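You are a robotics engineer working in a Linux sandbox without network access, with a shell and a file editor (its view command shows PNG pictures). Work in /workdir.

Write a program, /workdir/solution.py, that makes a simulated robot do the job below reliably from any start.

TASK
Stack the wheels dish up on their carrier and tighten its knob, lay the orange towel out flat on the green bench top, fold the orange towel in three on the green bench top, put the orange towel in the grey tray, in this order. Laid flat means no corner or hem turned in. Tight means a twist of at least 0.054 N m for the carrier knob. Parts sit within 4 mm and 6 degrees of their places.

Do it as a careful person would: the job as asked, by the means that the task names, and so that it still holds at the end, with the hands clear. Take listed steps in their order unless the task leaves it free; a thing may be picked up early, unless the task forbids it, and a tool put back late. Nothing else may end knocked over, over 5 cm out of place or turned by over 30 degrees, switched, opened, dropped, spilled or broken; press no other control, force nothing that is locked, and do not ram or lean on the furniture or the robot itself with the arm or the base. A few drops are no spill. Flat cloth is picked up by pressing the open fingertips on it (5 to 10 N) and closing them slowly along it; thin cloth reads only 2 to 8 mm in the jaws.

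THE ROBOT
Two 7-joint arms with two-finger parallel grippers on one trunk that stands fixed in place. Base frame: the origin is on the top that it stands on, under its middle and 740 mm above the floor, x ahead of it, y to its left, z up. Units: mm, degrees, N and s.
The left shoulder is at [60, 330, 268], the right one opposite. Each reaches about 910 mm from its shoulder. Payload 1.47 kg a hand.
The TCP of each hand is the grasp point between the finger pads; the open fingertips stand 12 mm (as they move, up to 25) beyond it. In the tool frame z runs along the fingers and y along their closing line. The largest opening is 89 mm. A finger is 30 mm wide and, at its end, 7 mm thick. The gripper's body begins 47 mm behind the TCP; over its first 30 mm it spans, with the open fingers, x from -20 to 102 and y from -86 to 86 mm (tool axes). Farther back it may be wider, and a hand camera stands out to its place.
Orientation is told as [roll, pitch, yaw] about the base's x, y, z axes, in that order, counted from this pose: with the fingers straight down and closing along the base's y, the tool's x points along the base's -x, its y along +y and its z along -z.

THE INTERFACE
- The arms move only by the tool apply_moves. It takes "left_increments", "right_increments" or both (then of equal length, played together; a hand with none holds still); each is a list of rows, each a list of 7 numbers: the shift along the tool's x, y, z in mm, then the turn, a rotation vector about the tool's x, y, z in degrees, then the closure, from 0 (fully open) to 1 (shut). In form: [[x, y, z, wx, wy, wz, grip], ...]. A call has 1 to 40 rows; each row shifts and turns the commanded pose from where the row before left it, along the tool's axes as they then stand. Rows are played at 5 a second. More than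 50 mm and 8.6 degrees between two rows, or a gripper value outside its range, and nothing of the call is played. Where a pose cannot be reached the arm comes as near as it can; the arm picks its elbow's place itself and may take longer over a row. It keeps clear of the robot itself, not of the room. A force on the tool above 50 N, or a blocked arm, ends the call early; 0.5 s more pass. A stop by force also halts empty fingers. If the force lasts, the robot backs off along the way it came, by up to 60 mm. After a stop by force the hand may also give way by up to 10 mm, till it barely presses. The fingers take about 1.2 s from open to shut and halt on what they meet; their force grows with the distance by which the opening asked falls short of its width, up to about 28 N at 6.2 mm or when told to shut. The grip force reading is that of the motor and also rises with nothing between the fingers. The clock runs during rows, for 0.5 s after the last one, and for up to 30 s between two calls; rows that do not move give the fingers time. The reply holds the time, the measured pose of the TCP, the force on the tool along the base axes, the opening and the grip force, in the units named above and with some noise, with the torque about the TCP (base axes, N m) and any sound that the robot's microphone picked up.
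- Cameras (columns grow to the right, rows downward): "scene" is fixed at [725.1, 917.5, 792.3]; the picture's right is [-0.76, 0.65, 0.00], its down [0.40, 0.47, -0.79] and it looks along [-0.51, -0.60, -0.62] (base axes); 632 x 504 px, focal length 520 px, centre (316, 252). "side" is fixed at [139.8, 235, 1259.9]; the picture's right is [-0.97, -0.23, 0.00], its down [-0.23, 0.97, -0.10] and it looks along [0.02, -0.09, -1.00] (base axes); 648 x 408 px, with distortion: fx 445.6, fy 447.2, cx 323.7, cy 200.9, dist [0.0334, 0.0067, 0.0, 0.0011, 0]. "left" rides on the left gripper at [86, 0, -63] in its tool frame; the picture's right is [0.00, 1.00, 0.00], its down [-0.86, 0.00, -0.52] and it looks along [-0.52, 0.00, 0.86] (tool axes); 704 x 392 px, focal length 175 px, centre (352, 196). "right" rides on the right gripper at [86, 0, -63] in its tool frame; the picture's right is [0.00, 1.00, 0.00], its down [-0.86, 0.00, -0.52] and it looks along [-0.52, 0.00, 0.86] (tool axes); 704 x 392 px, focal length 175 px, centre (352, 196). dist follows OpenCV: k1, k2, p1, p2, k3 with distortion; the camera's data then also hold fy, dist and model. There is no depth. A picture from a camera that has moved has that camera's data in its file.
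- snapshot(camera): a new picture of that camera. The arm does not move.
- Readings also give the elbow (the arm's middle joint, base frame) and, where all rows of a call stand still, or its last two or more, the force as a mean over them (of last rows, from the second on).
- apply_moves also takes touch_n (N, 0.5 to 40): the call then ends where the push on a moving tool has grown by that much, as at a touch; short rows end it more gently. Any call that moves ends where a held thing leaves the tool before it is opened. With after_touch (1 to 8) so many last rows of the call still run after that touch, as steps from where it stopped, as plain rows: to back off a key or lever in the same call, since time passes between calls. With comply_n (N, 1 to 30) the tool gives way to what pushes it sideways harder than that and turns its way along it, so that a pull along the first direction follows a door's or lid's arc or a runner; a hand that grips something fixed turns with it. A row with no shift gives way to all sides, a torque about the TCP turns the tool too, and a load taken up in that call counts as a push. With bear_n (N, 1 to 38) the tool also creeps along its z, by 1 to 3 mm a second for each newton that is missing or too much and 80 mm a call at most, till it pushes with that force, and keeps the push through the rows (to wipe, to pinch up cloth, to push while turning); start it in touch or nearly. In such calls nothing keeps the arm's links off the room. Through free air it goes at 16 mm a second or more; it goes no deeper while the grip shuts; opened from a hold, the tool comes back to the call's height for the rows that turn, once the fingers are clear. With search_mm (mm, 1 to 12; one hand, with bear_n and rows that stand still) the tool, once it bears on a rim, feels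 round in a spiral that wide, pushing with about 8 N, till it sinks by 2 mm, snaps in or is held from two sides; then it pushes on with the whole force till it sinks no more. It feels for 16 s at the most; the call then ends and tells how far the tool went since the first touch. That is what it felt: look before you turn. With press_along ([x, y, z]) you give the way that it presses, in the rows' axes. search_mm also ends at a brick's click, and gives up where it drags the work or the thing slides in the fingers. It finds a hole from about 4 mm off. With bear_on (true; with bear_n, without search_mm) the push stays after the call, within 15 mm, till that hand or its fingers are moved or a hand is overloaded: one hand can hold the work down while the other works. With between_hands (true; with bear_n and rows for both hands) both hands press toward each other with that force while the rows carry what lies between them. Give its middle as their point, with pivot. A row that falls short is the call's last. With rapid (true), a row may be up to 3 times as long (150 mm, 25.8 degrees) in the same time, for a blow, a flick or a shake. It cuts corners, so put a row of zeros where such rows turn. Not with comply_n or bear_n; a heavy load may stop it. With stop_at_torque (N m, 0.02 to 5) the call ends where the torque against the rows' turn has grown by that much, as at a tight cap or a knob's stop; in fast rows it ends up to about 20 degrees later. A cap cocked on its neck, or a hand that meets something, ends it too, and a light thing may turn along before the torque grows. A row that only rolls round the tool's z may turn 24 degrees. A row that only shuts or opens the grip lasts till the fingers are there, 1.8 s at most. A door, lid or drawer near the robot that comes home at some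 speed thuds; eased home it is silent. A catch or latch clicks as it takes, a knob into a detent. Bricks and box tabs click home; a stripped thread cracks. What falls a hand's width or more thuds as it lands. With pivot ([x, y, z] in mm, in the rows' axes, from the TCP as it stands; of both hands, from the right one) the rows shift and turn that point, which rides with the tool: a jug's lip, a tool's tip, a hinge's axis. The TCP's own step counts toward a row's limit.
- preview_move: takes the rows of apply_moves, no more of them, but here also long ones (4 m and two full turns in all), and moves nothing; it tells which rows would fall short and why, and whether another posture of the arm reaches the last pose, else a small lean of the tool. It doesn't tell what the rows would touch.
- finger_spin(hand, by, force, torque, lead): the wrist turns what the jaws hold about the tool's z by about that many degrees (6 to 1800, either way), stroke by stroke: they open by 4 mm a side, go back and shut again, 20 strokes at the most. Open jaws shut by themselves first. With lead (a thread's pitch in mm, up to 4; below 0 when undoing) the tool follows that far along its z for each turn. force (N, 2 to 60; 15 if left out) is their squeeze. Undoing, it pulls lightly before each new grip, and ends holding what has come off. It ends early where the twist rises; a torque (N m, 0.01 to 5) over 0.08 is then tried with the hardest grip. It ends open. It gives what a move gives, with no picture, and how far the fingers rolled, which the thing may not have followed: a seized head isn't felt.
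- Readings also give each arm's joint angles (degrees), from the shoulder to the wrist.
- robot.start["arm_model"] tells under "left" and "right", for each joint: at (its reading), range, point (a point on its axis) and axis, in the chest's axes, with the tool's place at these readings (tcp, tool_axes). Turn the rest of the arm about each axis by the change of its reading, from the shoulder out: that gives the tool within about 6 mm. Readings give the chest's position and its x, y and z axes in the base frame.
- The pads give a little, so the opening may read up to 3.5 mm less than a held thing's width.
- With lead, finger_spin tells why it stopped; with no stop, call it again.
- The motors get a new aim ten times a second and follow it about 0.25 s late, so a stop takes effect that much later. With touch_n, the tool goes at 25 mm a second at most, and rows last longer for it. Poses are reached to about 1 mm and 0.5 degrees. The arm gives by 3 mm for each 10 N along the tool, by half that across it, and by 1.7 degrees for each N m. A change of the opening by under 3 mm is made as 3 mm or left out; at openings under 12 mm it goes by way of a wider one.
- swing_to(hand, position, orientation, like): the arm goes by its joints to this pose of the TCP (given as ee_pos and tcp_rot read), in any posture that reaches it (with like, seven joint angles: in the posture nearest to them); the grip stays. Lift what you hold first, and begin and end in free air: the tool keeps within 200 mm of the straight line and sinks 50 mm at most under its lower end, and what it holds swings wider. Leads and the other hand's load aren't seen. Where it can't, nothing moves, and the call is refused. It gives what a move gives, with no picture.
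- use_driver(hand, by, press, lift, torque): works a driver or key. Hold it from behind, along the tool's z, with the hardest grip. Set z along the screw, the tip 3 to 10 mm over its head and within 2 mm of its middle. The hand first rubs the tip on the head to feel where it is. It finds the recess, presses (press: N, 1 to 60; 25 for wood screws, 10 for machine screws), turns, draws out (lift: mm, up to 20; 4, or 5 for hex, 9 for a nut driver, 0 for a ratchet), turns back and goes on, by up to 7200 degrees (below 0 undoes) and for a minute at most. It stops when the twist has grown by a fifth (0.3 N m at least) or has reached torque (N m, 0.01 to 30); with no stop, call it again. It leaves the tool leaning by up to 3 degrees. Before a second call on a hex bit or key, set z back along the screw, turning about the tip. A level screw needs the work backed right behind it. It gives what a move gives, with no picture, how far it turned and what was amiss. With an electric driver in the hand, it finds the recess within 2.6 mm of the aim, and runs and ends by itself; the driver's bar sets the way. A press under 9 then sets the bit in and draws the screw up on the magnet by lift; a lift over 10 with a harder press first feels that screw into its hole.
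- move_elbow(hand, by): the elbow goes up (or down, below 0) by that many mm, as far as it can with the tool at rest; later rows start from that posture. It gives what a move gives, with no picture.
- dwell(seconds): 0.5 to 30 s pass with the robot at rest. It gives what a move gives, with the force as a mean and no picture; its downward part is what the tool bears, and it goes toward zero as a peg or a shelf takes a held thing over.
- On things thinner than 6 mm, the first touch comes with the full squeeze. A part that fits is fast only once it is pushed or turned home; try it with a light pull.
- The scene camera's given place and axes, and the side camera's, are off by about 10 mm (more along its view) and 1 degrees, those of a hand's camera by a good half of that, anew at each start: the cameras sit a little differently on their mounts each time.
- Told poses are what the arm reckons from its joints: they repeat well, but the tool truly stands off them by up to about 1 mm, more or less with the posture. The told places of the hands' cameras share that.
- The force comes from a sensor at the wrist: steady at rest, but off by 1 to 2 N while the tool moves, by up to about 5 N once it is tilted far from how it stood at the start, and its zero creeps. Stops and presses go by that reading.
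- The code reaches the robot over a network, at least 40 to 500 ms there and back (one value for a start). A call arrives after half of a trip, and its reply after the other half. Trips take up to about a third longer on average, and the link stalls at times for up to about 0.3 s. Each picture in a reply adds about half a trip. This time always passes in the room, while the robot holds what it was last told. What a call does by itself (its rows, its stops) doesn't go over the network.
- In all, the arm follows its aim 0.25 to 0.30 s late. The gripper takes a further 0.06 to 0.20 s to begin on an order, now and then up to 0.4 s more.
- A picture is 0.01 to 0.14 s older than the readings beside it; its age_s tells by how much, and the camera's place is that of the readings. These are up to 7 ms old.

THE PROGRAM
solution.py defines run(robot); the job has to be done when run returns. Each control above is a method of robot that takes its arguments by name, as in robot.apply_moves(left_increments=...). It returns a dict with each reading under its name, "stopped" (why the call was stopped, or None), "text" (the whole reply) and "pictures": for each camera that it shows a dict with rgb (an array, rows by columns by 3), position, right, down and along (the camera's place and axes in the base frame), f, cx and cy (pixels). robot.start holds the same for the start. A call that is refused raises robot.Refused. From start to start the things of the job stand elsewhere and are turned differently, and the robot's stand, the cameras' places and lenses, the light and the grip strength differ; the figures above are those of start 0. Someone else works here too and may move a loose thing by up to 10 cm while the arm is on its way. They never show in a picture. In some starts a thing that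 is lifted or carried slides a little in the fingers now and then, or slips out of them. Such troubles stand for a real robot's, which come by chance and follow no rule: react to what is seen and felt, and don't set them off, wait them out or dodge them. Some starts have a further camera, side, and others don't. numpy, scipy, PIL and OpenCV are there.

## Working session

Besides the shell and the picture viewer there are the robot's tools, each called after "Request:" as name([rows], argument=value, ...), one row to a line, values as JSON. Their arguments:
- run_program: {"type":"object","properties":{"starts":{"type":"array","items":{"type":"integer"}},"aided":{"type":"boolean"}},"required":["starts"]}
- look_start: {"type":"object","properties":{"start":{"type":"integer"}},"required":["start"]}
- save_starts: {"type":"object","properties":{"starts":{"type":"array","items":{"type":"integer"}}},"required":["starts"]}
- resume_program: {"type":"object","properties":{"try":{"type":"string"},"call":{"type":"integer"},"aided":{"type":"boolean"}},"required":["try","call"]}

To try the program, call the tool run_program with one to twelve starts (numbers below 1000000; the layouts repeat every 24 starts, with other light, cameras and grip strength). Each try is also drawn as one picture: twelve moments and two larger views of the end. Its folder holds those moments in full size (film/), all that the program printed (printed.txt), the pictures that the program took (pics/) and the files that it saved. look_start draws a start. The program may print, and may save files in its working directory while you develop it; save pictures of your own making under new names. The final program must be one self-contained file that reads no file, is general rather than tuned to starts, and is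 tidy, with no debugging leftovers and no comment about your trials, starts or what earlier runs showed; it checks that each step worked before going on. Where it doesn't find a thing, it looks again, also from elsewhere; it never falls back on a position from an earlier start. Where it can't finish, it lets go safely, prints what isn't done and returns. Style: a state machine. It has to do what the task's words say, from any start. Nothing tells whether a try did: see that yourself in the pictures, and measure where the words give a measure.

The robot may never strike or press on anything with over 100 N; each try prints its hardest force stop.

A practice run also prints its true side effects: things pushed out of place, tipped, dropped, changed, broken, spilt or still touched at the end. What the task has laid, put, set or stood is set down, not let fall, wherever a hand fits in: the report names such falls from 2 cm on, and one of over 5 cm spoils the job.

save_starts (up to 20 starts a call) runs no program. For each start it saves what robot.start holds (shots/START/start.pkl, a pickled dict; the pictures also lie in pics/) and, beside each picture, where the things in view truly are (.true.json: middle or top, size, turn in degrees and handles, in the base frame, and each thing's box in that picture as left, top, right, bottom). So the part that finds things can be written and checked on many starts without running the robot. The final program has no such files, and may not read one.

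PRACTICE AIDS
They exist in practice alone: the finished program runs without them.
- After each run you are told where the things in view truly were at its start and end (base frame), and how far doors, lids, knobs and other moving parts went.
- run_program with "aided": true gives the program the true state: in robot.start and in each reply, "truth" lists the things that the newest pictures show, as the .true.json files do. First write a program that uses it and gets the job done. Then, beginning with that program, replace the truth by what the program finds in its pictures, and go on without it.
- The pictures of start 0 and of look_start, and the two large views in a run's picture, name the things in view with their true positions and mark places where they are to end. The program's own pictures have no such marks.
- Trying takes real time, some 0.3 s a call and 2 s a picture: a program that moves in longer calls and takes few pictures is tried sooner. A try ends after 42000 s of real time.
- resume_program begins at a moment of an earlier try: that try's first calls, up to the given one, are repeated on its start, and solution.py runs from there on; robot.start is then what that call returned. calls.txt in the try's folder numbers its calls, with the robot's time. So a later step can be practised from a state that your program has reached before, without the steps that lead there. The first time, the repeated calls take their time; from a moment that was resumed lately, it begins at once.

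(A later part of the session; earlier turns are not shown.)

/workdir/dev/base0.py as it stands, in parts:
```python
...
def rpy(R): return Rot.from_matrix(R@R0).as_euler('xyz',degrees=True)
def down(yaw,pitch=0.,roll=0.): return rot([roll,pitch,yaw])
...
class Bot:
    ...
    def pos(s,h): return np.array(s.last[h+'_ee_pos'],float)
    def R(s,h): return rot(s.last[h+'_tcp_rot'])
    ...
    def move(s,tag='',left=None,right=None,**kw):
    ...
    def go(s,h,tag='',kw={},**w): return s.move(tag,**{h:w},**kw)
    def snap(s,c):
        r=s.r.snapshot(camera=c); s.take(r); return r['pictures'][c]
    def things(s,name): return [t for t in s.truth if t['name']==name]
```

```bash
cd /workdir; ls runs runs/002_start8 runs/002_start8/*/; cat runs/002_start8/calls.txt | cut -c1-200; head -60 runs/002_start8/printed.txt | cut -c1-600 | grep -v '^left_\|^right_\|^chest'
```

```text
runs:
002_start8

runs/002_start8:
calls.txt
film
film.png
pics
printed.txt
solution.py

runs/002_start8/film/:
00_0s.png
01_0s.png
02_5s.png
03_5s.png
04_11s.png
05_11s.png
06_17s.png
07_17s.png
08_22s.png
09_22s.png
10_23s.png
11_23s.png

runs/002_start8/pics/:
000_left.json
000_left.png
000_right.json
000_right.png
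000_scene.json
000_scene.png
000_side.json
000_side.png
002_right.json
002_right.png
004_left.json
004_left.png
007_left.json
007_left.png
012_left.json
012_left.png
014_left.json
014_left.png
016_left.json
016_left.png
019_left.json
019_left.png
021_left.json
021_left.png
023_left.json
023_left.png
024_scene.json
024_scene.png
1 1.5 s apply_moves
2 1.9 s snapshot
3 3.6 s apply_moves
4 3.8 s snapshot
5 5.0 s apply_moves
6 5.3 s snapshot
7 6.5 s apply_moves
8 9.7 s apply_moves
9 11.1 s apply_moves
10 11.3 s snapshot
11 12.5 s apply_moves
12 12.7 s snapshot
13 15.1 s apply_moves
14 15.3 s snapshot
15 17.2 s apply_moves
16 17.4 s snapshot
17 19.1 s apply_moves
18 19.4 s snapshot
19 21.9 s apply_moves
20 22.1 s snapshot
21 22.4 s snapshot
[array([173., 243.,  13.]), array([397., 411.,  13.]), array([203., 357.,  13.]), array([274., 103.,  13.])] [385. 269.  64.] [153. 171.   9.] [339. -73.  14.]
[1.5|5] towel right p=[449.0, -73.6, 200.9] r=[0.1, 31.2, 0.3] F=[0.4, 0.1, 0.1] T=[-0.01, 0.03, -0.01] w=88.9 g=0.0 stop=None
clock: 1.5
right joints allow a turn about the tool's z of: [360.0, -20.0]
taken dict_keys(['stopped', 'text', 'taken', 'truth', 'pictures'])
[3.6|12] car left p=[384.7, 268.6, 169.7] r=[0.1, 0.1, -0.1] F=[-0.1, 0.2, 0.0] T=[-0.03, -0.01, 0.01] w=88.9 g=0.0 stop=None
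[5.0|18] car left p=[365.3, 269.0, 130.6] r=[0.1, 0.0, -0.1] F=[0.3, 0.2, -0.1] T=[-0.03, 0.04, 0.0] w=88.9 g=0.0 stop=None
[6.5|24] car left p=[365.2, 269.2, 180.0] r=[0.0, -0.1, -0.1] F=[0.0, -0.2, 0.0] T=[0.01, 0.0, 0.0] w=88.9 g=0.1 stop=None
[9.7|34] wheel left p=[396.6, 411.7, 179.3] r=[0.0, 0.4, 90.3] F=[0.1, -0.2, -0.1] T=[0.03, 0.01, -0.01] w=88.9 g=0.0 stop=None
[11.1|38] wheel left p=[396.3, 410.7, 59.7] r=[0.2, 0.2, 90.2] F=[0.1, -0.3, -0.1] T=[0.04, 0.01, 0.0] w=88.9 g=0.1 stop=None
[12.5|45] wheel left p=[397.6, 411.0, 30.0] r=[-0.1, 0.2, 90.1] F=[0.3, 0.0, 0.1] T=[0.0, 0.05, 0.01] w=88.9 g=0.0 stop=None
[15.1|57] grip left p=[397.3, 411.3, 30.0] r=[-0.1, 0.1, 90.2] F=[0.0, -0.3, 0.4] T=[0.04, -0.03, 0.01] w=56.6 g=26.9 stop=None
clock: 15.1
left joints allow a turn about the tool's z of: [120.0, -270.0]
[17.2|68] lift left p=[397.6, 410.7, 180.3] r=[0.0, 0.2, 90.1] F=[0.2, -0.4, -0.2] T=[0.04, 0.03, 0.0] w=56.6 g=26.7 stop=None
[19.1|80] car left p=[385.8, 269.2, 169.6] r=[0.0, 0.1, 90.2] F=[-0.1, 0.2, -0.8] T=[-0.04, -0.02, 0.0] w=56.6 g=27.4 stop=None
[21.9|95] car left p=[385.2, 269.5, 139.9] r=[0.0, 0.1, 90.3] F=[0.2, 0.2, -0.5] T=[-0.03, 0.03, 0.0] w=56.6 g=27.1 stop=None
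clock: 21.9
```

```bash
cd /workdir; cat > dev/mont.py <<'EOF'
import sys,glob,numpy as np,cv2,os
# usage: mont.py out cols scale files...
out,cols,sc=sys.argv[1],int(sys.argv[2]),float(sys.argv[3]); fs=sys.argv[4:]
ims=[]
for f in fs:
    im=cv2.imread(f); im=cv2.resize(im,None,fx=sc,fy=sc,interpolation=cv2.INTER_AREA if sc<1 else cv2.INTER_CUBIC)
    cv2.putText(im,os.path.basename(f)[:-4],(4,14),0,0.5,(255,255,255),1,cv2.LINE_AA); ims.append(im)
H=max(i.shape[0] for i in ims);W=max(i.shape[1] for i in ims)
rows=-(-len(ims)//cols); M=np.zeros((rows*H,cols*W,3),np.uint8)
for k,i in enumerate(ims): M[k//cols*H:k//cols*H+i.shape[0],k%cols*W:k%cols*W+i.shape[1]]=i
cv2.imwrite(out,M)
EOF
p=runs/002_start8/pics; python3 dev/mont.py tmp/a.png 2 1 $p/002_right.png $p/004_left.png $p/007_left.png $p/012_left.png $p/016_left.png $p/021_left.png $p/023_left.png $p/019_left.png
```

```text
(no output)
```

View /workdir/tmp/a.png

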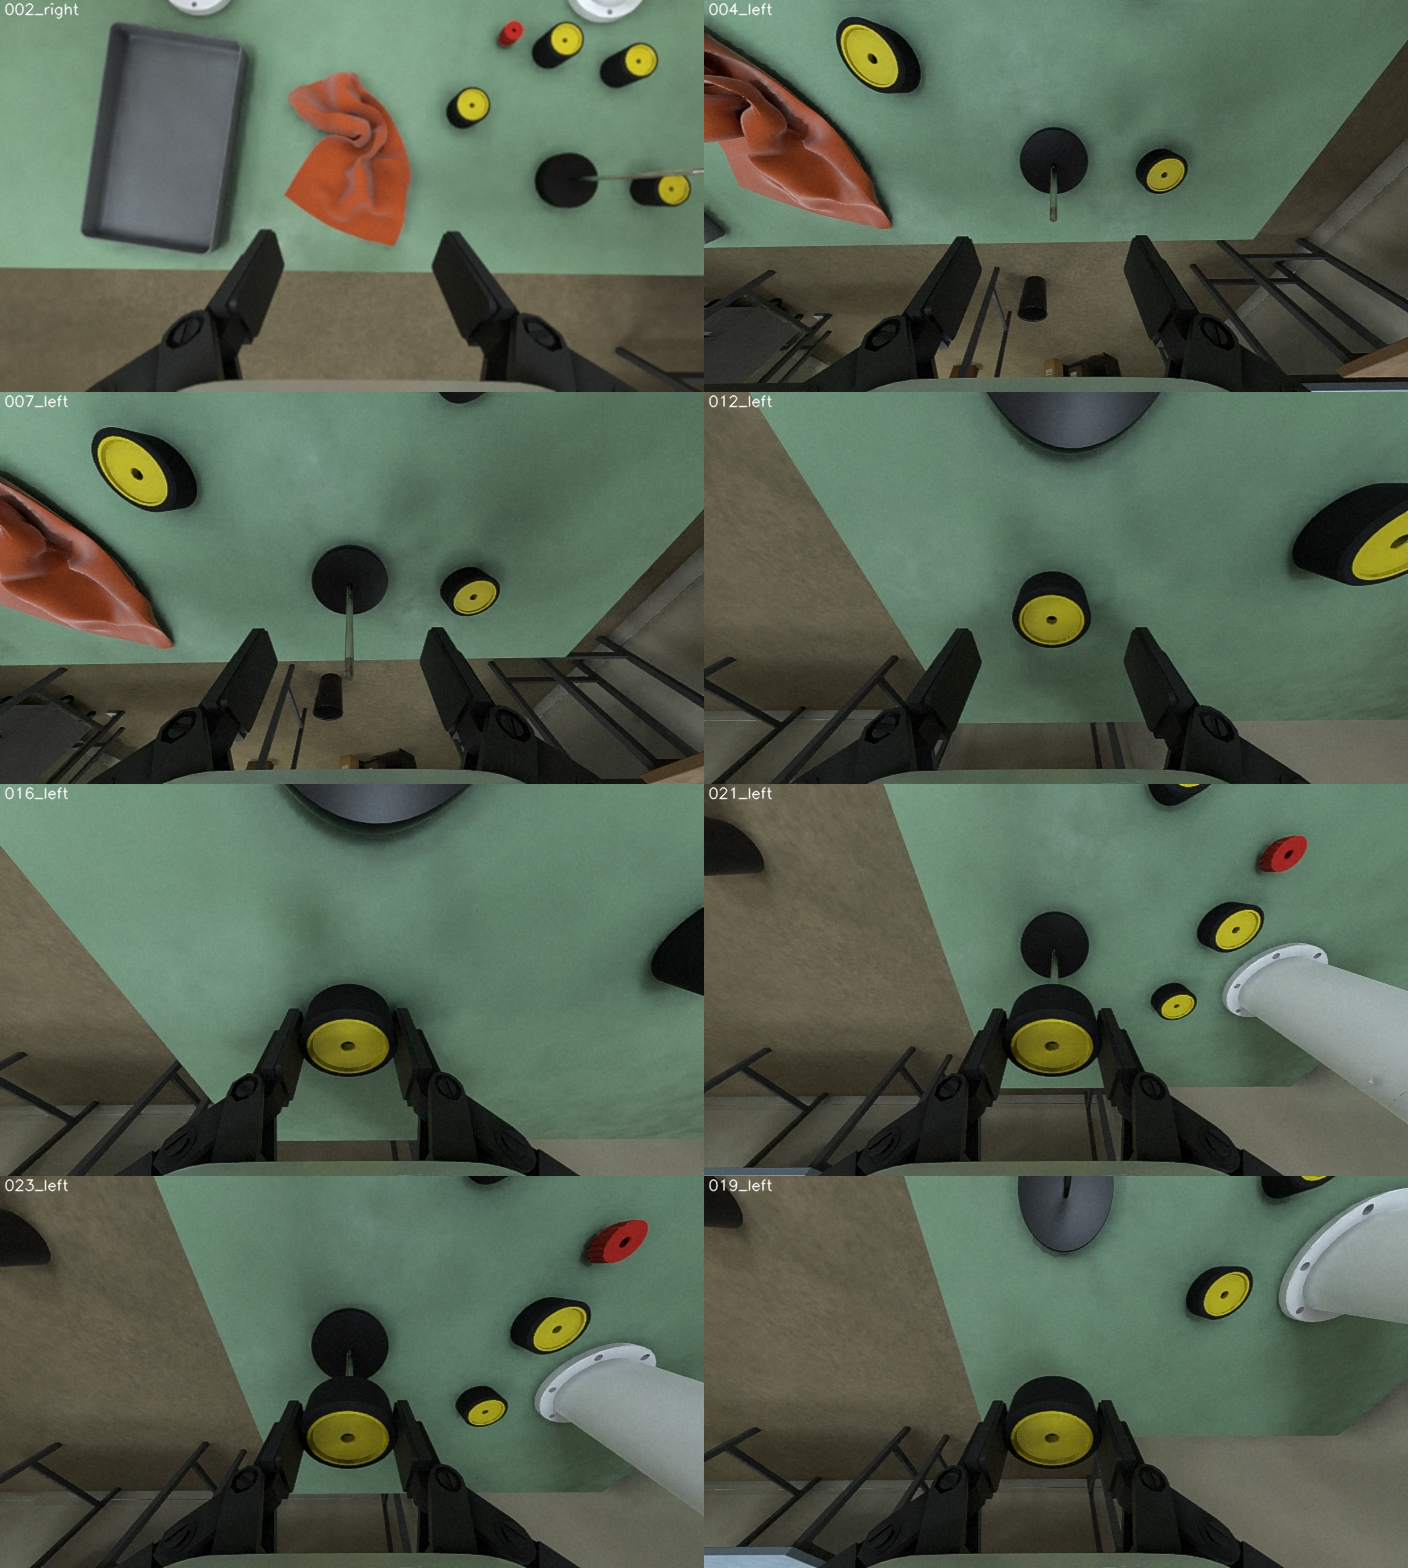

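```bash
cd /workdir; cat >> dev/base0.py <<'EOF'
SH={'left':np.array([60.,330]),'right':np.array([60.,-330])}
def az(h,p): d=np.array(p[:2])-SH[h]; return math.degrees(math.atan2(d[1],d[0]))
def ang(v): return math.degrees(math.atan2(v[1],v[0]))
def unit(v): v=np.array(v,float); return v/np.linalg.norm(v)
def tip(w): return 12+math.sqrt(55**2-(w/2-8.98)**2)-42.04
def G(w): return 1-w/88.9
def swing(b,h,p,yaw,g,pitch=0):
    p0=b.pos(h); y0=rpy(b.R(h)); p=np.array(p,float)
    j7=b.last[h+'_joint angles'][6]; ps0=(y0[2]-az(h,p0))%360
    est=180+j7 if h=='left' else 180-j7
    ps0+=360*round((est-ps0)/360)
    ps1=(yaw-az(h,p))%360
    a0=az(h,p0)+ps0; a1=az(h,p)+ps1
    n=max(1,math.ceil(math.hypot(a1-a0,pitch-y0[1])/22),math.ceil(np.linalg.norm(p-p0)/70))
    return [dict(p=p0+(p-p0)*t,R=down(a0+(a1-a0)*t,y0[1]+(pitch-y0[1])*t),g=g,n=1) for t in np.arange(1,n+1)/n]
def towel(b):
    t=b.things('orange towel'); print('   TOWEL',{k:v for k,v in t[0].items() if k in('own_corners','lies_open','top_z')} if t else None); return t[0] if t else None
EOF
cat > dev/e2.py <<'EOF'
def run(robot):
    b=Bot(robot); print('wall',time.time())
    t=towel(b); c=np.array(t['own_corners'])[:,:2]
    A=t['centre'][0] in (350,339)
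    cl,cr=c[2],c[3]; e=unit(cl-cr); n=np.array([e[1],-e[0]])
    if A:
        gl=cl-e*18-n*20; gr=cr+e*18-n*20; yl=ang(n)-90; yr=ang(n)+90; fl,fr=-90,90
    else:
        gl=cl-e*25-n*12; gr=cr+e*25-n*12; yl=yr=ang(n)+180; fl=fr=180
    b.move('over',left=swing(b,'left',[*gl,130],yl,G(34)),right=swing(b,'right',[gr[0]-50,gr[1]-120,130],yr,G(34)),rapid=True)
    b.move('low',left=dict(p=[*gl,40]),right=[dict(p=[*gr,130]),dict(p=[*gr,40])])
    b.snap('left'); b.snap('right')
    r=b.go('left','touch',d=[0,0,-20],v=4,kw=dict(touch_n=5)); print(r['text'][:300])
    r=b.go('left','pinch',g=1,n=8,kw=dict(bear_n=7)); print(r['text'][:300])
    b.go('right','press',p=[*gr,24],v=5)
    b.go('right','pinch',g=1,n=6)
    b.move('lift',left=dict(d=[0,0,50]),right=dict(d=[0,0,50]))
    b.snap('left'); b.snap('right'); towel(b)
    y=max(t['centre'][1],-270); x=260
    b.move('up',left=dict(p=[x,y+100,370],R=down(fl)),right=dict(p=[x,y-100,370],R=down(fr)))
    b.snap('scene'); towel(b)
    b.move('stretch',left=dict(d=[0,45,0],v=5),right=dict(d=[0,-45,0],v=5),touch_n=2.5)
    b.snap('scene'); towel(b); b.snap('left')
    yl,yr=b.pos('left')[1]-3,b.pos('right')[1]+3
    f=lambda y:[dict(p=[200,y,330]),dict(p=[470,y,50],v=25),dict(p=[490,y,28],v=10)]
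    b.move('lay',left=f(yl),right=f(yr))
    b.snap('scene'); towel(b)
    b.move('open',left=dict(g=G(34),n=4),right=dict(g=G(34),n=4))
    b.move('up',left=dict(d=[0,0,100]),right=dict(d=[0,0,100]))
    b.move('look',left=swing(b,'left',[400,200,300],fl,G(34)),right=swing(b,'right',[300,y,160],180,0,31),rapid=True)
    b.snap('right'); towel(b); b.snap('scene'); print('wall',time.time())
EOF
cat dev/base0.py dev/e2.py > solution.py
```

```text
(no output)
```

Request:
run_program(starts=[8,12,14,19], aided=true)

```text
start 8: the program ran to its end; ended at 39 s after 23 calls; force stops 0; side effects: none; picture: runs/003_start8/film.png
truly, at the start (base frame, mm): wheel carrier middle [385.0, 269.0, 64.0], turned 102.0 degrees; dish wheel middle [173.0, 243.0, 13.0], turned -146.0 degrees; dish wheel middle [397.0, 411.0, 13.0], turned -78.0 degrees; dish wheel middle [203.0, 357.0, 13.0], turned 71.0 degrees; dish wheel middle [274.0, 103.0, 13.0], turned -97.0 degrees; carrier knob middle [153.0, 171.0, 9.0], turned -180.0 degrees; orange towel middle [339.0, -73.0, 14.0], its own corners [[258.0, -155.0, 4.0], [234.0, -62.0, 1.0], [480.0, -51.0, 1.0], [414.0, -189.0, 1.0]], 43% lying open; green bench top top [180.0, -20.0, 0.0], turned 90.0 degrees; grey tray top [332.0, -366.0, 4.0], turned 82.0 degrees; grey tray middle [332.0, -366.0, 13.0], turned 82.0 degrees
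truly, at the end (base frame, mm): wheel carrier middle [385.0, 269.0, 64.0], turned 102.0 degrees; dish wheel middle [173.0, 243.0, 13.0], turned -146.0 degrees; dish wheel middle [397.0, 411.0, 13.0], turned -78.0 degrees; dish wheel middle [203.0, 357.0, 13.0], turned 71.0 degrees; dish wheel middle [274.0, 103.0, 13.0], turned -97.0 degrees; carrier knob middle [153.0, 171.0, 9.0], turned -180.0 degrees; orange towel middle [271.0, -200.0, 21.0], its own corners [[231.0, -236.0, 1.0], [268.0, -151.0, 1.0], [254.0, -129.0, 1.0], [261.0, -244.0, 5.0]], 20% lying open; green bench top top [180.0, -20.0, 0.0], turned 90.0 degrees; grey tray top [332.0, -366.0, 4.0], turned 82.0 degrees; grey tray middle [332.0, -366.0, 13.0], turned 82.0 degrees
 hand): the held thing left the tool; the commanded pose is now the measured one
[25.9|287] up right p=[259.0, -174.0, 369.0] r=[-0.1, -0.1, 90.1] F=[-0.1, -0.1, -0.3] T=[0.0, -0.01, -0.03] w=2.3 g=28.1 stop=stopped in row 10 (left hand): the held thing left the tool; the commanded pose is now the measured one
   TOWEL {'top_z': 356.0, 'own_corners': [[209.0, -197.0, 39.0], [287.0, -228.0, 2.0], [279.0, -90.0, 144.0], [260.0, -186.0, 329.0]], 'lies_open': 0.15}
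[29.1|315] stretch left p=[258.7, 72.9, 369.3] r=[0.4, -0.2, -90.1] F=[0.0, -0.2, -0.2] T=[0.04, 0.01, -0.01] w=0.0 g=23.0 stop=None
[29.1|315] stretch right p=[259.1, -219.4, 369.0] r=[-0.1, -0.1, 90.0] F=[-0.2, 0.0, -0.3] T=[0.0, -0.02, -0.03] w=2.3 g=27.8 stop=None
   TOWEL {'top_z': 356.0, 'own_corners': [[220.0, -242.0, 37.0], [267.0, -152.0, 1.0], [251.0, -166.0, 140.0], [261.0, -232.0, 329.0]], 'lies_open': 0.15}
[31.5|337] lay left p=[254.2, 72.6, 366.7] r=[0.4, -0.2, -90.1] F=[0.1, 0.2, -0.4] T=[-0.03, 0.01, 0.0] w=0.0 g=22.9 stop=stopped in row 2 (right hand): the arm was blocked (upper arm on something outside); the commanded pose is now the measured one
[31.5|337] lay right p=[267.7, -219.4, 362.9] r=[0.7, -0.1, 89.7] F=[-0.3, 0.0, -0.3] T=[-0.01, -0.05, -0.03] w=2.3 g=27.5 stop=stopped in row 2 (right hand): the arm was blocked (upper arm on something outside); the commanded pose is now the measured one
   TOWEL {'top_z': 350.0, 'own_corners': [[242.0, -246.0, 30.0], [267.0, -152.0, 1.0], [261.0, -164.0, 134.0], [269.0, -232.0, 323.0]], 'lies_open': 0.15}
[34.8|356] open left p=[254.2, 72.6, 366.5] r=[0.4, -0.2, -90.1] F=[0.4, 0.4, -0.2] T=[-0.06, 0.06, 0.0] w=33.9 g=0.1 stop=None
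[34.8|356] open right p=[267.6, -219.5, 362.6] r=[0.7, -0.1, 89.7] F=[-0.3, -0.1, -0.1] T=[0.02, -0.05, 0.0] w=33.9 g=0.2 stop=None
[36.2|360] up left p=[253.5, 73.1, 466.7] r=[0.4, -0.2, -90.2] F=[0.1, 0.2, -0.2] T=[-0.02, 0.02, 0.0] w=33.9 g=0.1 stop=None
[36.2|360] up right p=[268.0, -219.4, 462.6] r=[0.6, -0.1, 89.7] F=[-0.1, -0.4, -0.4] T=[0.05, -0.03, 0.0] w=33.9 g=0.0 stop=None
[38.0|365] look left p=[399.9, 200.1, 299.8] r=[0.1, -0.1, -89.9] F=[0.1, 0.1, 0.0] T=[-0.02, 0.01, 0.0] w=33.9 g=0.1 stop=None
[38.0|365] look right p=[299.0, -73.2, 160.7] r=[0.6, 30.9, -179.9] F=[-0.2, -0.4, 0.1] T=[0.05, -0.02, 0.03] w=88.9 g=0.1 stop=None
   TOWEL {'top_z': 66.0, 'own_corners': [[231.0, -236.0, 1.0], [268.0, -151.0, 1.0], [254.0, -129.0, 1.0], [261.0, -244.0, 5.0]], 'lies_open': 0.2}
wall 1798723593.6283138

start 12: the program ran to its end; ended at 41 s after 23 calls; force stops 0; side effects: none; picture: runs/003_start12/film.png
truly, at the start (base frame, mm): wheel carrier middle [103.0, -188.0, 64.0], turned 147.0 degrees; dish wheel middle [487.0, 12.0, 13.0], turned 143.0 degrees; dish wheel middle [351.0, 277.0, 13.0], turned 60.0 degrees; dish wheel middle [467.0, 113.0, 13.0], turned 1.0 degrees; dish wheel middle [203.0, 97.0, 13.0], turned -126.0 degrees; carrier knob middle [321.0, -97.0, 9.0], turned -14.0 degrees; orange towel middle [350.0, -281.0, 14.0], its own corners [[249.0, -380.0, 1.0], [257.0, -306.0, 1.0], [497.0, -196.0, 1.0], [455.0, -385.0, 1.0]], 43% lying open; green bench top top [180.0, -220.0, 0.0], turned 90.0 degrees; grey tray top [204.0, -606.0, 4.0], turned 105.0 degrees; grey tray middle [204.0, -606.0, 13.0], turned 105.0 degrees
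truly, at the end (base frame, mm): wheel carrier middle [103.0, -188.0, 64.0], turned 147.0 degrees; dish wheel middle [487.0, 12.0, 13.0], turned 143.0 degrees; dish wheel middle [351.0, 277.0, 13.0], turned 60.0 degrees; dish wheel middle [467.0, 113.0, 13.0], turned 1.0 degrees; dish wheel middle [203.0, 97.0, 13.0], turned -126.0 degrees; carrier knob middle [321.0, -97.0, 9.0], turned -14.0 degrees; orange towel middle [247.0, -280.0, 16.0], its own corners [[224.0, -419.0, 1.0], [253.0, -212.0, 1.0], [249.0, -121.0, 1.0], [281.0, -345.0, 15.0]], 26% lying open; green bench top top [180.0, -220.0, 0.0], turned 90.0 degrees; grey tray top [204.0, -606.0, 4.0], turned 105.0 degrees; grey tray middle [204.0, -606.0, 13.0], turned 105.0 degrees
top_z': 361.0, 'own_corners': [[224.0, -378.0, 35.0], [215.0, -175.0, 28.0], [283.0, -122.0, 354.0], [261.0, -368.0, 333.0]], 'lies_open': 0.09}
[29.3|299] stretch left p=[256.2, -176.0, 373.3] r=[-0.1, -2.1, -90.1] F=[0.3, -5.5, 0.0] T=[-0.14, 0.03, 0.0] w=2.4 g=23.0 stop=stopped in row 2 (right hand): the force on the tool changed by as much as was asked; the commanded pose now lies on the row's line, as far along as the tool got
[29.3|299] stretch right p=[259.7, -360.2, 369.9] r=[-0.1, -0.8, 90.5] F=[-0.3, 5.9, -0.3] T=[0.09, -0.02, 0.01] w=2.4 g=23.0 stop=stopped in row 2 (right hand): the force on the tool changed by as much as was asked; the commanded pose now lies on the row's line, as far along as the tool got
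   TOWEL {'top_z': 364.0, 'own_corners': [[262.0, -383.0, 34.0], [224.0, -165.0, 27.0], [284.0, -123.0, 357.0], [260.0, -366.0, 333.0]], 'lies_open': 0.08}
[32.0|324] lay left p=[248.0, -176.4, 367.4] r=[-0.3, -1.9, -89.9] F=[0.3, -0.7, -0.4] T=[0.0, 0.04, -0.01] w=2.4 g=22.8 stop=stopped in row 2 (right hand): the arm was blocked (forearm on something outside); the commanded pose is now the measured one
[32.0|324] lay right p=[252.9, -357.0, 363.2] r=[0.4, -1.0, 90.7] F=[0.2, 0.7, 0.2] T=[-0.02, 0.02, -0.01] w=2.4 g=23.1 stop=stopped in row 2 (right hand): the arm was blocked (forearm on something outside); the commanded pose is now the measured one
   TOWEL {'top_z': 361.0, 'own_corners': [[269.0, -377.0, 27.0], [217.0, -143.0, 22.0], [277.0, -125.0, 355.0], [254.0, -365.0, 325.0]], 'lies_open': 0.07}
[34.9|343] open left p=[248.1, -176.5, 367.3] r=[-0.3, -2.0, -89.9] F=[0.1, -0.1, -0.1] T=[0.01, 0.01, 0.01] w=34.0 g=0.0 stop=None
[34.9|343] open right p=[253.0, -357.2, 363.1] r=[0.4, -1.0, 90.7] F=[0.2, 0.0, 0.2] T=[0.0, 0.03, -0.01] w=33.6 g=0.0 stop=None
[36.3|348] up left p=[247.1, -177.0, 467.0] r=[-0.2, -2.0, -90.0] F=[0.0, -0.3, -0.1] T=[0.04, 0.0, 0.01] w=34.0 g=0.0 stop=None
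[36.3|348] up right p=[252.5, -356.8, 463.4] r=[0.3, -1.0, 90.7] F=[0.3, 0.2, 0.1] T=[-0.03, 0.04, 0.0] w=33.6 g=0.0 stop=None
[40.0|361] look left p=[356.3, 93.0, 347.4] r=[-0.2, -0.7, -90.0] F=[-0.2, 0.2, 0.0] T=[-0.02, -0.03, 0.01] w=34.0 g=0.1 stop=None
[40.0|361] look right p=[299.7, -270.0, 165.7] r=[-0.2, 30.2, 178.7] F=[0.3, 0.5, -0.2] T=[-0.06, 0.01, -0.03] w=88.8 g=0.1 stop=None
   TOWEL {'top_z': 58.0, 'own_corners': [[224.0, -419.0, 1.0], [253.0, -212.0, 1.0], [249.0, -121.0, 1.0], [281.0, -345.0, 15.0]], 'lies_open': 0.26}
wall 1798723587.6298718

start 14: the program ran to its end; ended at 34 s after 23 calls; force stops 0; side effects: none; picture: runs/003_start14/film.png
truly, at the start (base frame, mm): wheel carrier middle [204.0, -80.0, 64.0], turned 125.0 degrees; dish wheel middle [389.0, 33.0, 13.0], turned -143.0 degrees; dish wheel middle [485.0, 49.0, 13.0], turned 61.0 degrees; dish wheel middle [103.0, 46.0, 13.0], turned 128.0 degrees; dish wheel middle [202.0, 193.0, 13.0], turned 82.0 degrees; carrier knob middle [350.0, 205.0, 9.0], turned 18.0 degrees; orange towel middle [266.0, -286.0, 15.0], its own corners [[221.0, -344.0, 1.0], [170.0, -252.0, 1.0], [435.0, -252.0, 1.0], [299.0, -427.0, 1.0]], 42% lying open; green bench top top [180.0, -220.0, 0.0], turned 90.0 degrees; grey tray top [302.0, -621.0, 4.0], turned 63.0 degrees; grey tray middle [302.0, -621.0, 13.0], turned 63.0 degrees
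truly, at the end (base frame, mm): wheel carrier middle [204.0, -80.0, 64.0], turned 125.0 degrees; dish wheel middle [389.0, 33.0, 13.0], turned -143.0 degrees; dish wheel middle [485.0, 49.0, 13.0], turned 61.0 degrees; dish wheel middle [103.0, 46.0, 13.0], turned 128.0 degrees; dish wheel middle [202.0, 193.0, 13.0], turned 82.0 degrees; carrier knob middle [350.0, 205.0, 9.0], turned 18.0 degrees; orange towel middle [280.0, -322.0, 11.0], its own corners [[149.0, -390.0, 1.0], [213.0, -229.0, 1.0], [439.0, -306.0, 2.0], [330.0, -448.0, 1.0]], 50% lying open; green bench top top [180.0, -220.0, 0.0], turned 90.0 degrees; grey tray top [302.0, -621.0, 4.0], turned 63.0 degrees; grey tray middle [302.0, -621.0, 13.0], turned 63.0 degrees
WEL {'top_z': 218.0, 'own_corners': [[174.0, -397.0, 1.0], [203.0, -232.0, 1.0], [328.0, -191.0, 167.0], [286.0, -392.0, 195.0]], 'lies_open': 0.34}
[22.4|230] stretch left p=[336.6, -215.4, 216.0] r=[0.5, 0.1, 160.8] F=[-0.4, -2.2, 0.1] T=[-0.07, 0.02, 0.05] w=1.6 g=28.4 stop=stopped in row 3 (right hand): the force on the tool changed by as much as was asked; the commanded pose now lies on the row's line, as far along as the tool got
[22.4|230] stretch right p=[280.9, -388.7, 230.4] r=[0.2, -0.3, 162.2] F=[0.4, 2.3, -0.3] T=[0.07, -0.03, -0.05] w=2.3 g=26.0 stop=stopped in row 3 (right hand): the force on the tool changed by as much as was asked; the commanded pose now lies on the row's line, as far along as the tool got
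   TOWEL {'top_z': 217.0, 'own_corners': [[173.0, -397.0, 1.0], [203.0, -232.0, 1.0], [328.0, -189.0, 163.0], [286.0, -397.0, 195.0]], 'lies_open': 0.34}
[25.0|265] lay left p=[331.7, -214.3, 219.9] r=[0.5, 0.0, 161.0] F=[0.0, -1.0, -0.3] T=[0.0, 0.01, 0.01] w=1.6 g=28.2 stop=stopped in row 2 (right hand): the arm was blocked (forearm on something outside); the commanded pose is now the measured one
[25.0|265] lay right p=[288.0, -385.9, 231.0] r=[0.6, -1.4, 162.6] F=[0.0, 0.9, 0.0] T=[0.01, -0.02, -0.02] w=2.3 g=26.4 stop=stopped in row 2 (right hand): the arm was blocked (forearm on something outside); the commanded pose is now the measured one
   TOWEL {'top_z': 218.0, 'own_corners': [[166.0, -390.0, 1.0], [210.0, -226.0, 1.0], [321.0, -187.0, 167.0], [293.0, -394.0, 195.0]], 'lies_open': 0.34}
[27.9|287] open left p=[331.8, -214.3, 219.7] r=[0.5, -0.1, 161.0] F=[0.1, -0.2, -0.2] T=[0.04, 0.03, -0.01] w=34.5 g=0.1 stop=None
[27.9|287] open right p=[288.1, -385.9, 230.8] r=[0.6, -1.3, 162.6] F=[-0.2, -0.1, 0.1] T=[0.02, -0.03, -0.01] w=33.5 g=0.0 stop=None
[29.5|291] up left p=[330.8, -213.8, 320.3] r=[0.6, 0.0, 161.0] F=[0.0, 0.1, 0.1] T=[-0.01, 0.0, 0.0] w=34.5 g=0.0 stop=None
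[29.5|291] up right p=[287.9, -386.1, 330.9] r=[0.6, -1.3, 162.6] F=[0.0, -0.1, 0.0] T=[0.01, -0.01, -0.01] w=33.5 g=0.1 stop=None
[32.8|299] look left p=[360.9, -36.9, 311.7] r=[-0.1, -0.2, 169.2] F=[0.0, -0.2, -0.2] T=[0.03, 0.0, 0.0] w=34.5 g=0.0 stop=None
[32.8|299] look right p=[300.3, -272.1, 165.6] r=[0.0, 29.8, 179.5] F=[-1.4, -0.1, -0.1] T=[0.02, -0.19, -0.01] w=88.4 g=0.0 stop=None
   TOWEL {'top_z': 48.0, 'own_corners': [[149.0, -390.0, 1.0], [213.0, -229.0, 1.0], [439.0, -306.0, 2.0], [330.0, -448.0, 1.0]], 'lies_open': 0.5}
wall 1798723524.6747136

start 19: the program ran to its end; ended at 42 s after 23 calls; force stops 0; side effects: none; picture: runs/003_start19/film.png
truly, at the start (base frame, mm): wheel carrier middle [271.0, 59.0, 64.0], turned 132.0 degrees; dish wheel middle [511.0, 117.0, 13.0], turned 156.0 degrees; dish wheel middle [313.0, 324.0, 13.0], turned 135.0 degrees; dish wheel middle [115.0, 223.0, 13.0], turned 29.0 degrees; dish wheel middle [400.0, 27.0, 13.0], turned 126.0 degrees; carrier knob middle [215.0, 162.0, 9.0], turned -162.0 degrees; orange towel middle [361.0, -149.0, 16.0], its own corners [[301.0, -225.0, 1.0], [275.0, -125.0, 1.0], [490.0, -141.0, 2.0], [407.0, -275.0, 1.0]], 40% lying open; green bench top top [180.0, -120.0, 0.0], turned 90.0 degrees; grey tray top [245.0, -521.0, 4.0], turned 95.0 degrees; grey tray middle [245.0, -521.0, 13.0], turned 95.0 degrees
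truly, at the end (base frame, mm): wheel carrier middle [271.0, 59.0, 64.0], turned 132.0 degrees; dish wheel middle [511.0, 117.0, 13.0], turned 156.0 degrees; dish wheel middle [313.0, 324.0, 13.0], turned 135.0 degrees; dish wheel middle [115.0, 223.0, 13.0], turned 29.0 degrees; dish wheel middle [400.0, 27.0, 13.0], turned 126.0 degrees; carrier knob middle [215.0, 162.0, 9.0], turned -162.0 degrees; orange towel middle [232.0, -280.0, 21.0], its own corners [[176.0, -231.0, 13.0], [274.0, -345.0, 1.0], [263.0, -253.0, 1.0], [296.0, -179.0, 1.0]], 25% lying open; green bench top top [180.0, -120.0, 0.0], turned 90.0 degrees; grey tray top [245.0, -521.0, 4.0], turned 95.0 degrees; grey tray middle [245.0, -521.0, 13.0], turned 95.0 degrees
he held thing left the tool; the commanded pose is now the measured one
   TOWEL {'top_z': 358.0, 'own_corners': [[278.0, -149.0, 99.0], [154.0, -248.0, 1.0], [304.0, -222.0, 105.0], [300.0, -240.0, 354.0]], 'lies_open': 0.18}
[30.5|348] stretch left p=[264.3, -5.8, 361.6] r=[-0.2, 0.4, 179.3] F=[0.0, -0.1, 0.2] T=[0.02, 0.01, 0.01] w=0.0 g=22.6 stop=None
[30.5|348] stretch right p=[260.5, -292.6, 370.0] r=[0.4, -0.2, 180.0] F=[0.1, 0.0, -0.2] T=[0.02, 0.02, -0.02] w=2.0 g=26.0 stop=None
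   TOWEL {'top_z': 359.0, 'own_corners': [[211.0, -222.0, 89.0], [281.0, -338.0, 1.0], [291.0, -271.0, 103.0], [301.0, -291.0, 354.0]], 'lies_open': 0.13}
[33.5|374] lay left p=[239.8, -7.8, 350.8] r=[-0.2, 0.4, 179.3] F=[-0.2, -0.1, -0.1] T=[0.02, -0.03, 0.0] w=0.0 g=22.5 stop=stopped in row 3 (right hand): the arm was blocked (upper arm on something outside); the commanded pose is now the measured one
[33.5|374] lay right p=[240.9, -290.6, 355.0] r=[0.4, -0.3, 179.9] F=[0.0, 0.0, -0.4] T=[0.02, 0.0, -0.02] w=2.0 g=26.1 stop=stopped in row 3 (right hand): the arm was blocked (upper arm on something outside); the commanded pose is now the measured one
   TOWEL {'top_z': 344.0, 'own_corners': [[191.0, -227.0, 72.0], [274.0, -346.0, 2.0], [269.0, -274.0, 87.0], [281.0, -289.0, 339.0]], 'lies_open': 0.14}
[36.5|392] open left p=[239.9, -7.8, 350.6] r=[-0.3, 0.4, 179.3] F=[-0.5, -0.3, 0.2] T=[0.05, -0.08, 0.0] w=34.0 g=0.0 stop=None
[36.5|392] open right p=[241.0, -290.6, 354.7] r=[0.4, -0.3, 179.9] F=[0.0, 0.0, -0.2] T=[0.01, 0.0, 0.0] w=34.0 g=0.0 stop=None
[38.0|397] up left p=[239.5, -7.8, 450.0] r=[-0.2, 0.4, 179.3] F=[0.1, -0.4, 0.2] T=[0.05, 0.0, 0.01] w=34.0 g=0.1 stop=None
[38.0|397] up right p=[240.5, -290.8, 455.3] r=[0.4, -0.2, 179.9] F=[0.2, 0.0, -0.4] T=[0.0, 0.03, -0.01] w=34.0 g=0.2 stop=None
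[39.7|402] look left p=[324.8, 100.3, 371.9] r=[-0.3, 0.0, 179.7] F=[0.2, 0.4, -0.4] T=[-0.05, 0.0, 0.01] w=34.0 g=0.2 stop=stopped in row 5 (right hand): the arm was blocked (upper arm on something outside); the commanded pose is now the measured one
[39.7|402] look right p=[270.4, -219.8, 306.4] r=[0.9, 14.2, 179.8] F=[0.5, 0.4, -0.6] T=[-0.05, 0.08, 0.02] w=88.8 g=0.1 stop=stopped in row 5 (right hand): the arm was blocked (upper arm on something outside); the commanded pose is now the measured one
   TOWEL {'top_z': 69.0, 'own_corners': [[176.0, -231.0, 13.0], [274.0, -345.0, 1.0], [263.0, -253.0, 1.0], [296.0, -179.0, 1.0]], 'lies_open': 0.25}
wall 1798723631.8990839
```

```bash
cd /workdir; ls runs; grep wall runs/*/printed.txt
```

```text
002_start8
003_start12
003_start14
003_start19
003_start8
runs/003_start12/printed.txt:wall 1798723222.5627837
runs/003_start12/printed.txt:wall 1798723587.6298718
runs/003_start14/printed.txt:wall 1798723221.6234672
runs/003_start14/printed.txt:wall 1798723524.6747136
runs/003_start19/printed.txt:wall 1798723222.918513
runs/003_start19/printed.txt:wall 1798723631.8990839
runs/003_start8/printed.txt:wall 1798723224.7441387
runs/003_start8/printed.txt:wall 1798723593.6283138
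```

```bash
cd /workdir; for s in 8 12 14 19; do echo == $s; grep -E '^\[|TOWEL' runs/003_start$s/printed.txt | head -14 | tail -9| sed 's/; the commanded.*//; s/T=\[[^]]*\]//' | cut -c1-220; done; p=runs/003_start12/pics; ls $p | grep png | tr '\n' ' '; python3 dev/mont.py tmp/a.png 3 0.9 $(ls $p/*.png | grep -v 000_ | head -9)
```

```text
== 8
[8.2|48] touch left p=[455.3, -59.1, 28.6] r=[0.0, 0.0, -115.5] F=[0.0, -0.1, 1.0]  w=33.5 g=0.1 stop=stopped in row 5 (left hand): the force on the tool changed by as much as was asked
[15.8|149] pinch left p=[456.4, -60.3, 28.0] r=[0.2, -0.2, -115.7] F=[-0.5, 0.2, 7.7]  w=2.7 g=3.9 stop=None
[17.4|172] press right p=[404.5, -163.7, 26.6] r=[-0.1, -0.1, 64.6] F=[-1.1, -0.2, 6.4]  w=34.3 g=0.7 stop=None
[21.0|220] pinch right p=[404.9, -163.2, 26.6] r=[-0.1, -0.1, 64.4] F=[-0.7, 0.0, 6.5]  w=2.3 g=27.8 stop=None
[22.2|237] lift left p=[455.0, -59.0, 73.3] r=[-0.2, 0.0, -115.6] F=[0.0, -0.3, -0.5]  w=2.3 g=4.3 stop=None
[22.2|237] lift right p=[403.6, -164.2, 74.4] r=[0.1, 0.1, 64.3] F=[0.1, 0.1, -0.1]  w=2.3 g=27.8 stop=None
   TOWEL {'top_z': 62.0, 'own_corners': [[257.0, -155.0, 1.0], [234.0, -62.0, 1.0], [502.0, -24.0, 1.0], [404.0, -178.0, 35.0]], 'lies_open': 0.4}
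[25.9|287] up left p=[258.6, 27.9, 369.5] r=[0.4, -0.3, -90.1] F=[0.6, 0.1, 0.1]  w=0.0 g=23.0 stop=stopped in row 10 (left hand): the held thing left the tool
[25.9|287] up right p=[259.0, -174.0, 369.0] r=[-0.1, -0.1, 90.1] F=[-0.1, -0.1, -0.3]  w=2.3 g=28.1 stop=stopped in row 10 (left hand): the held thing left the tool
== 12
[8.4|40] touch left p=[473.5, -209.3, 27.2] r=[0.0, 0.1, -102.5] F=[0.2, -0.3, 1.4]  w=33.6 g=0.1 stop=stopped in row 5 (left hand): the force on the tool changed by as much as was asked
[17.2|146] pinch left p=[473.2, -210.8, 27.7] r=[0.4, -0.2, -102.7] F=[-0.8, 0.3, 6.7]  w=7.2 g=10.4 stop=None
[18.9|168] press right p=[440.3, -363.0, 26.4] r=[-0.2, 0.0, 77.4] F=[-1.5, 0.3, 7.5]  w=34.4 g=0.7 stop=None
[22.3|212] pinch right p=[441.0, -363.4, 26.5] r=[-0.4, -0.1, 77.5] F=[0.1, 0.3, 6.8]  w=2.4 g=23.0 stop=None
[24.1|235] lift left p=[474.0, -208.8, 72.7] r=[0.0, 0.1, -102.6] F=[0.1, -0.1, -0.2]  w=2.4 g=23.5 stop=None
[24.1|235] lift right p=[439.8, -362.9, 73.5] r=[-0.1, 0.0, 77.5] F=[0.0, 0.2, -0.1]  w=2.4 g=22.4 stop=None
   TOWEL {'top_z': 61.0, 'own_corners': [[225.0, -368.0, 1.0], [257.0, -304.0, 1.0], [509.0, -178.0, 37.0], [442.0, -375.0, 34.0]], 'lies_open': 0.39}
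[27.7|283] up left p=[256.1, -176.2, 371.6] r=[-0.1, -1.3, -90.1] F=[0.3, -19.6, -0.5]  w=2.4 g=22.9 stop=None
[27.7|283] up right p=[259.7, -363.2, 369.9] r=[-0.1, -1.1, 90.5] F=[-0.6, 19.4, -0.3]  w=2.4 g=22.4 stop=None
== 14
[7.1|30] touch left p=[410.3, -265.2, 27.1] r=[0.1, -0.2, 142.1] F=[0.4, -0.2, 1.2]  w=33.5 g=0.1 stop=stopped in row 5 (left hand): the force on the tool changed by as much as was asked
[11.7|83] pinch left p=[411.3, -266.4, 26.4] r=[0.1, 0.4, 141.9] F=[0.3, 0.2, 7.1]  w=1.6 g=27.7 stop=None
[13.2|104] press right p=[306.1, -400.3, 26.0] r=[0.0, 0.1, 142.1] F=[-0.3, -0.3, 4.9]  w=34.1 g=0.1 stop=None
[16.4|151] pinch right p=[306.6, -400.5, 26.1] r=[0.0, 0.0, 142.2] F=[-0.3, -0.1, 7.1]  w=2.3 g=26.6 stop=None
[17.8|171] lift left p=[410.7, -265.0, 71.5] r=[0.0, 0.0, 141.9] F=[0.4, -0.7, -0.3]  w=1.6 g=27.5 stop=None
[17.8|171] lift right p=[304.9, -399.2, 73.4] r=[0.0, -0.1, 142.2] F=[0.0, 0.0, -0.1]  w=2.3 g=25.9 stop=None
   TOWEL {'top_z': 61.0, 'own_corners': [[220.0, -346.0, 1.0], [170.0, -252.0, 1.0], [418.0, -242.0, 24.0], [307.0, -409.0, 38.0]], 'lies_open': 0.39}
[20.6|206] up left p=[337.0, -220.0, 218.3] r=[0.5, 0.2, 160.8] F=[0.0, -0.1, -1.1]  w=1.6 g=28.0 stop=stopped in row 6 (right hand): the arm was blocked (forearm on something outside)
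[20.6|206] up right p=[281.0, -383.4, 230.9] r=[0.3, -0.3, 162.2] F=[-0.1, 0.0, 0.0]  w=2.3 g=26.3 stop=stopped in row 6 (right hand): the arm was blocked (forearm on something outside)
== 19
[7.8|57] touch left p=[471.3, -145.6, 28.1] r=[-0.6, -0.7, 149.0] F=[0.3, -0.2, 1.3]  w=33.6 g=0.0 stop=stopped in row 3 (left hand): the force on the tool changed by as much as was asked (hand on the other arm)
[16.5|180] pinch left p=[471.6, -147.1, 27.8] r=[-0.8, -0.7, 149.0] F=[-0.9, 0.4, 7.0]  w=6.4 g=4.8 stop=None
[18.4|207] press right p=[410.0, -247.4, 26.5] r=[-3.1, 0.2, 148.2] F=[-2.2, -1.1, 6.9]  w=34.0 g=0.1 stop=None
[21.6|257] pinch right p=[412.3, -246.9, 26.5] r=[-3.6, 0.5, 148.6] F=[0.4, -0.1, 6.1]  w=2.0 g=27.1 stop=None
[23.5|284] lift left p=[470.6, -145.5, 71.8] r=[-0.7, -0.9, 149.0] F=[-0.2, -0.1, -0.2]  w=2.4 g=27.8 stop=None
[23.5|284] lift right p=[410.6, -247.7, 74.2] r=[-3.3, 0.3, 148.5] F=[0.2, 0.0, 0.0]  w=2.0 g=26.3 stop=None
   TOWEL {'top_z': 63.0, 'own_corners': [[302.0, -226.0, 1.0], [275.0, -125.0, 1.0], [469.0, -154.0, 3.0], [444.0, -267.0, 62.0]], 'lies_open': 0.37}
[27.4|322] up left p=[264.8, -51.5, 361.7] r=[-0.1, 0.4, 179.3] F=[0.1, 0.1, -0.1]  w=0.0 g=22.6 stop=stopped in row 10 (left hand): the held thing left the tool
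[27.4|322] up right p=[260.4, -246.9, 369.9] r=[0.4, -0.2, -180.0] F=[0.2, 0.0, -0.3]  w=2.0 g=26.4 stop=stopped in row 10 (left hand): the held thing left the tool
000_left.png 000_right.png 000_scene.png 000_side.png 004_left.png 005_right.png 013_left.png 014_right.png 017_scene.png 019_scene.png 020_left.png 022_scene.png 027_right.png 028_scene.png 
```

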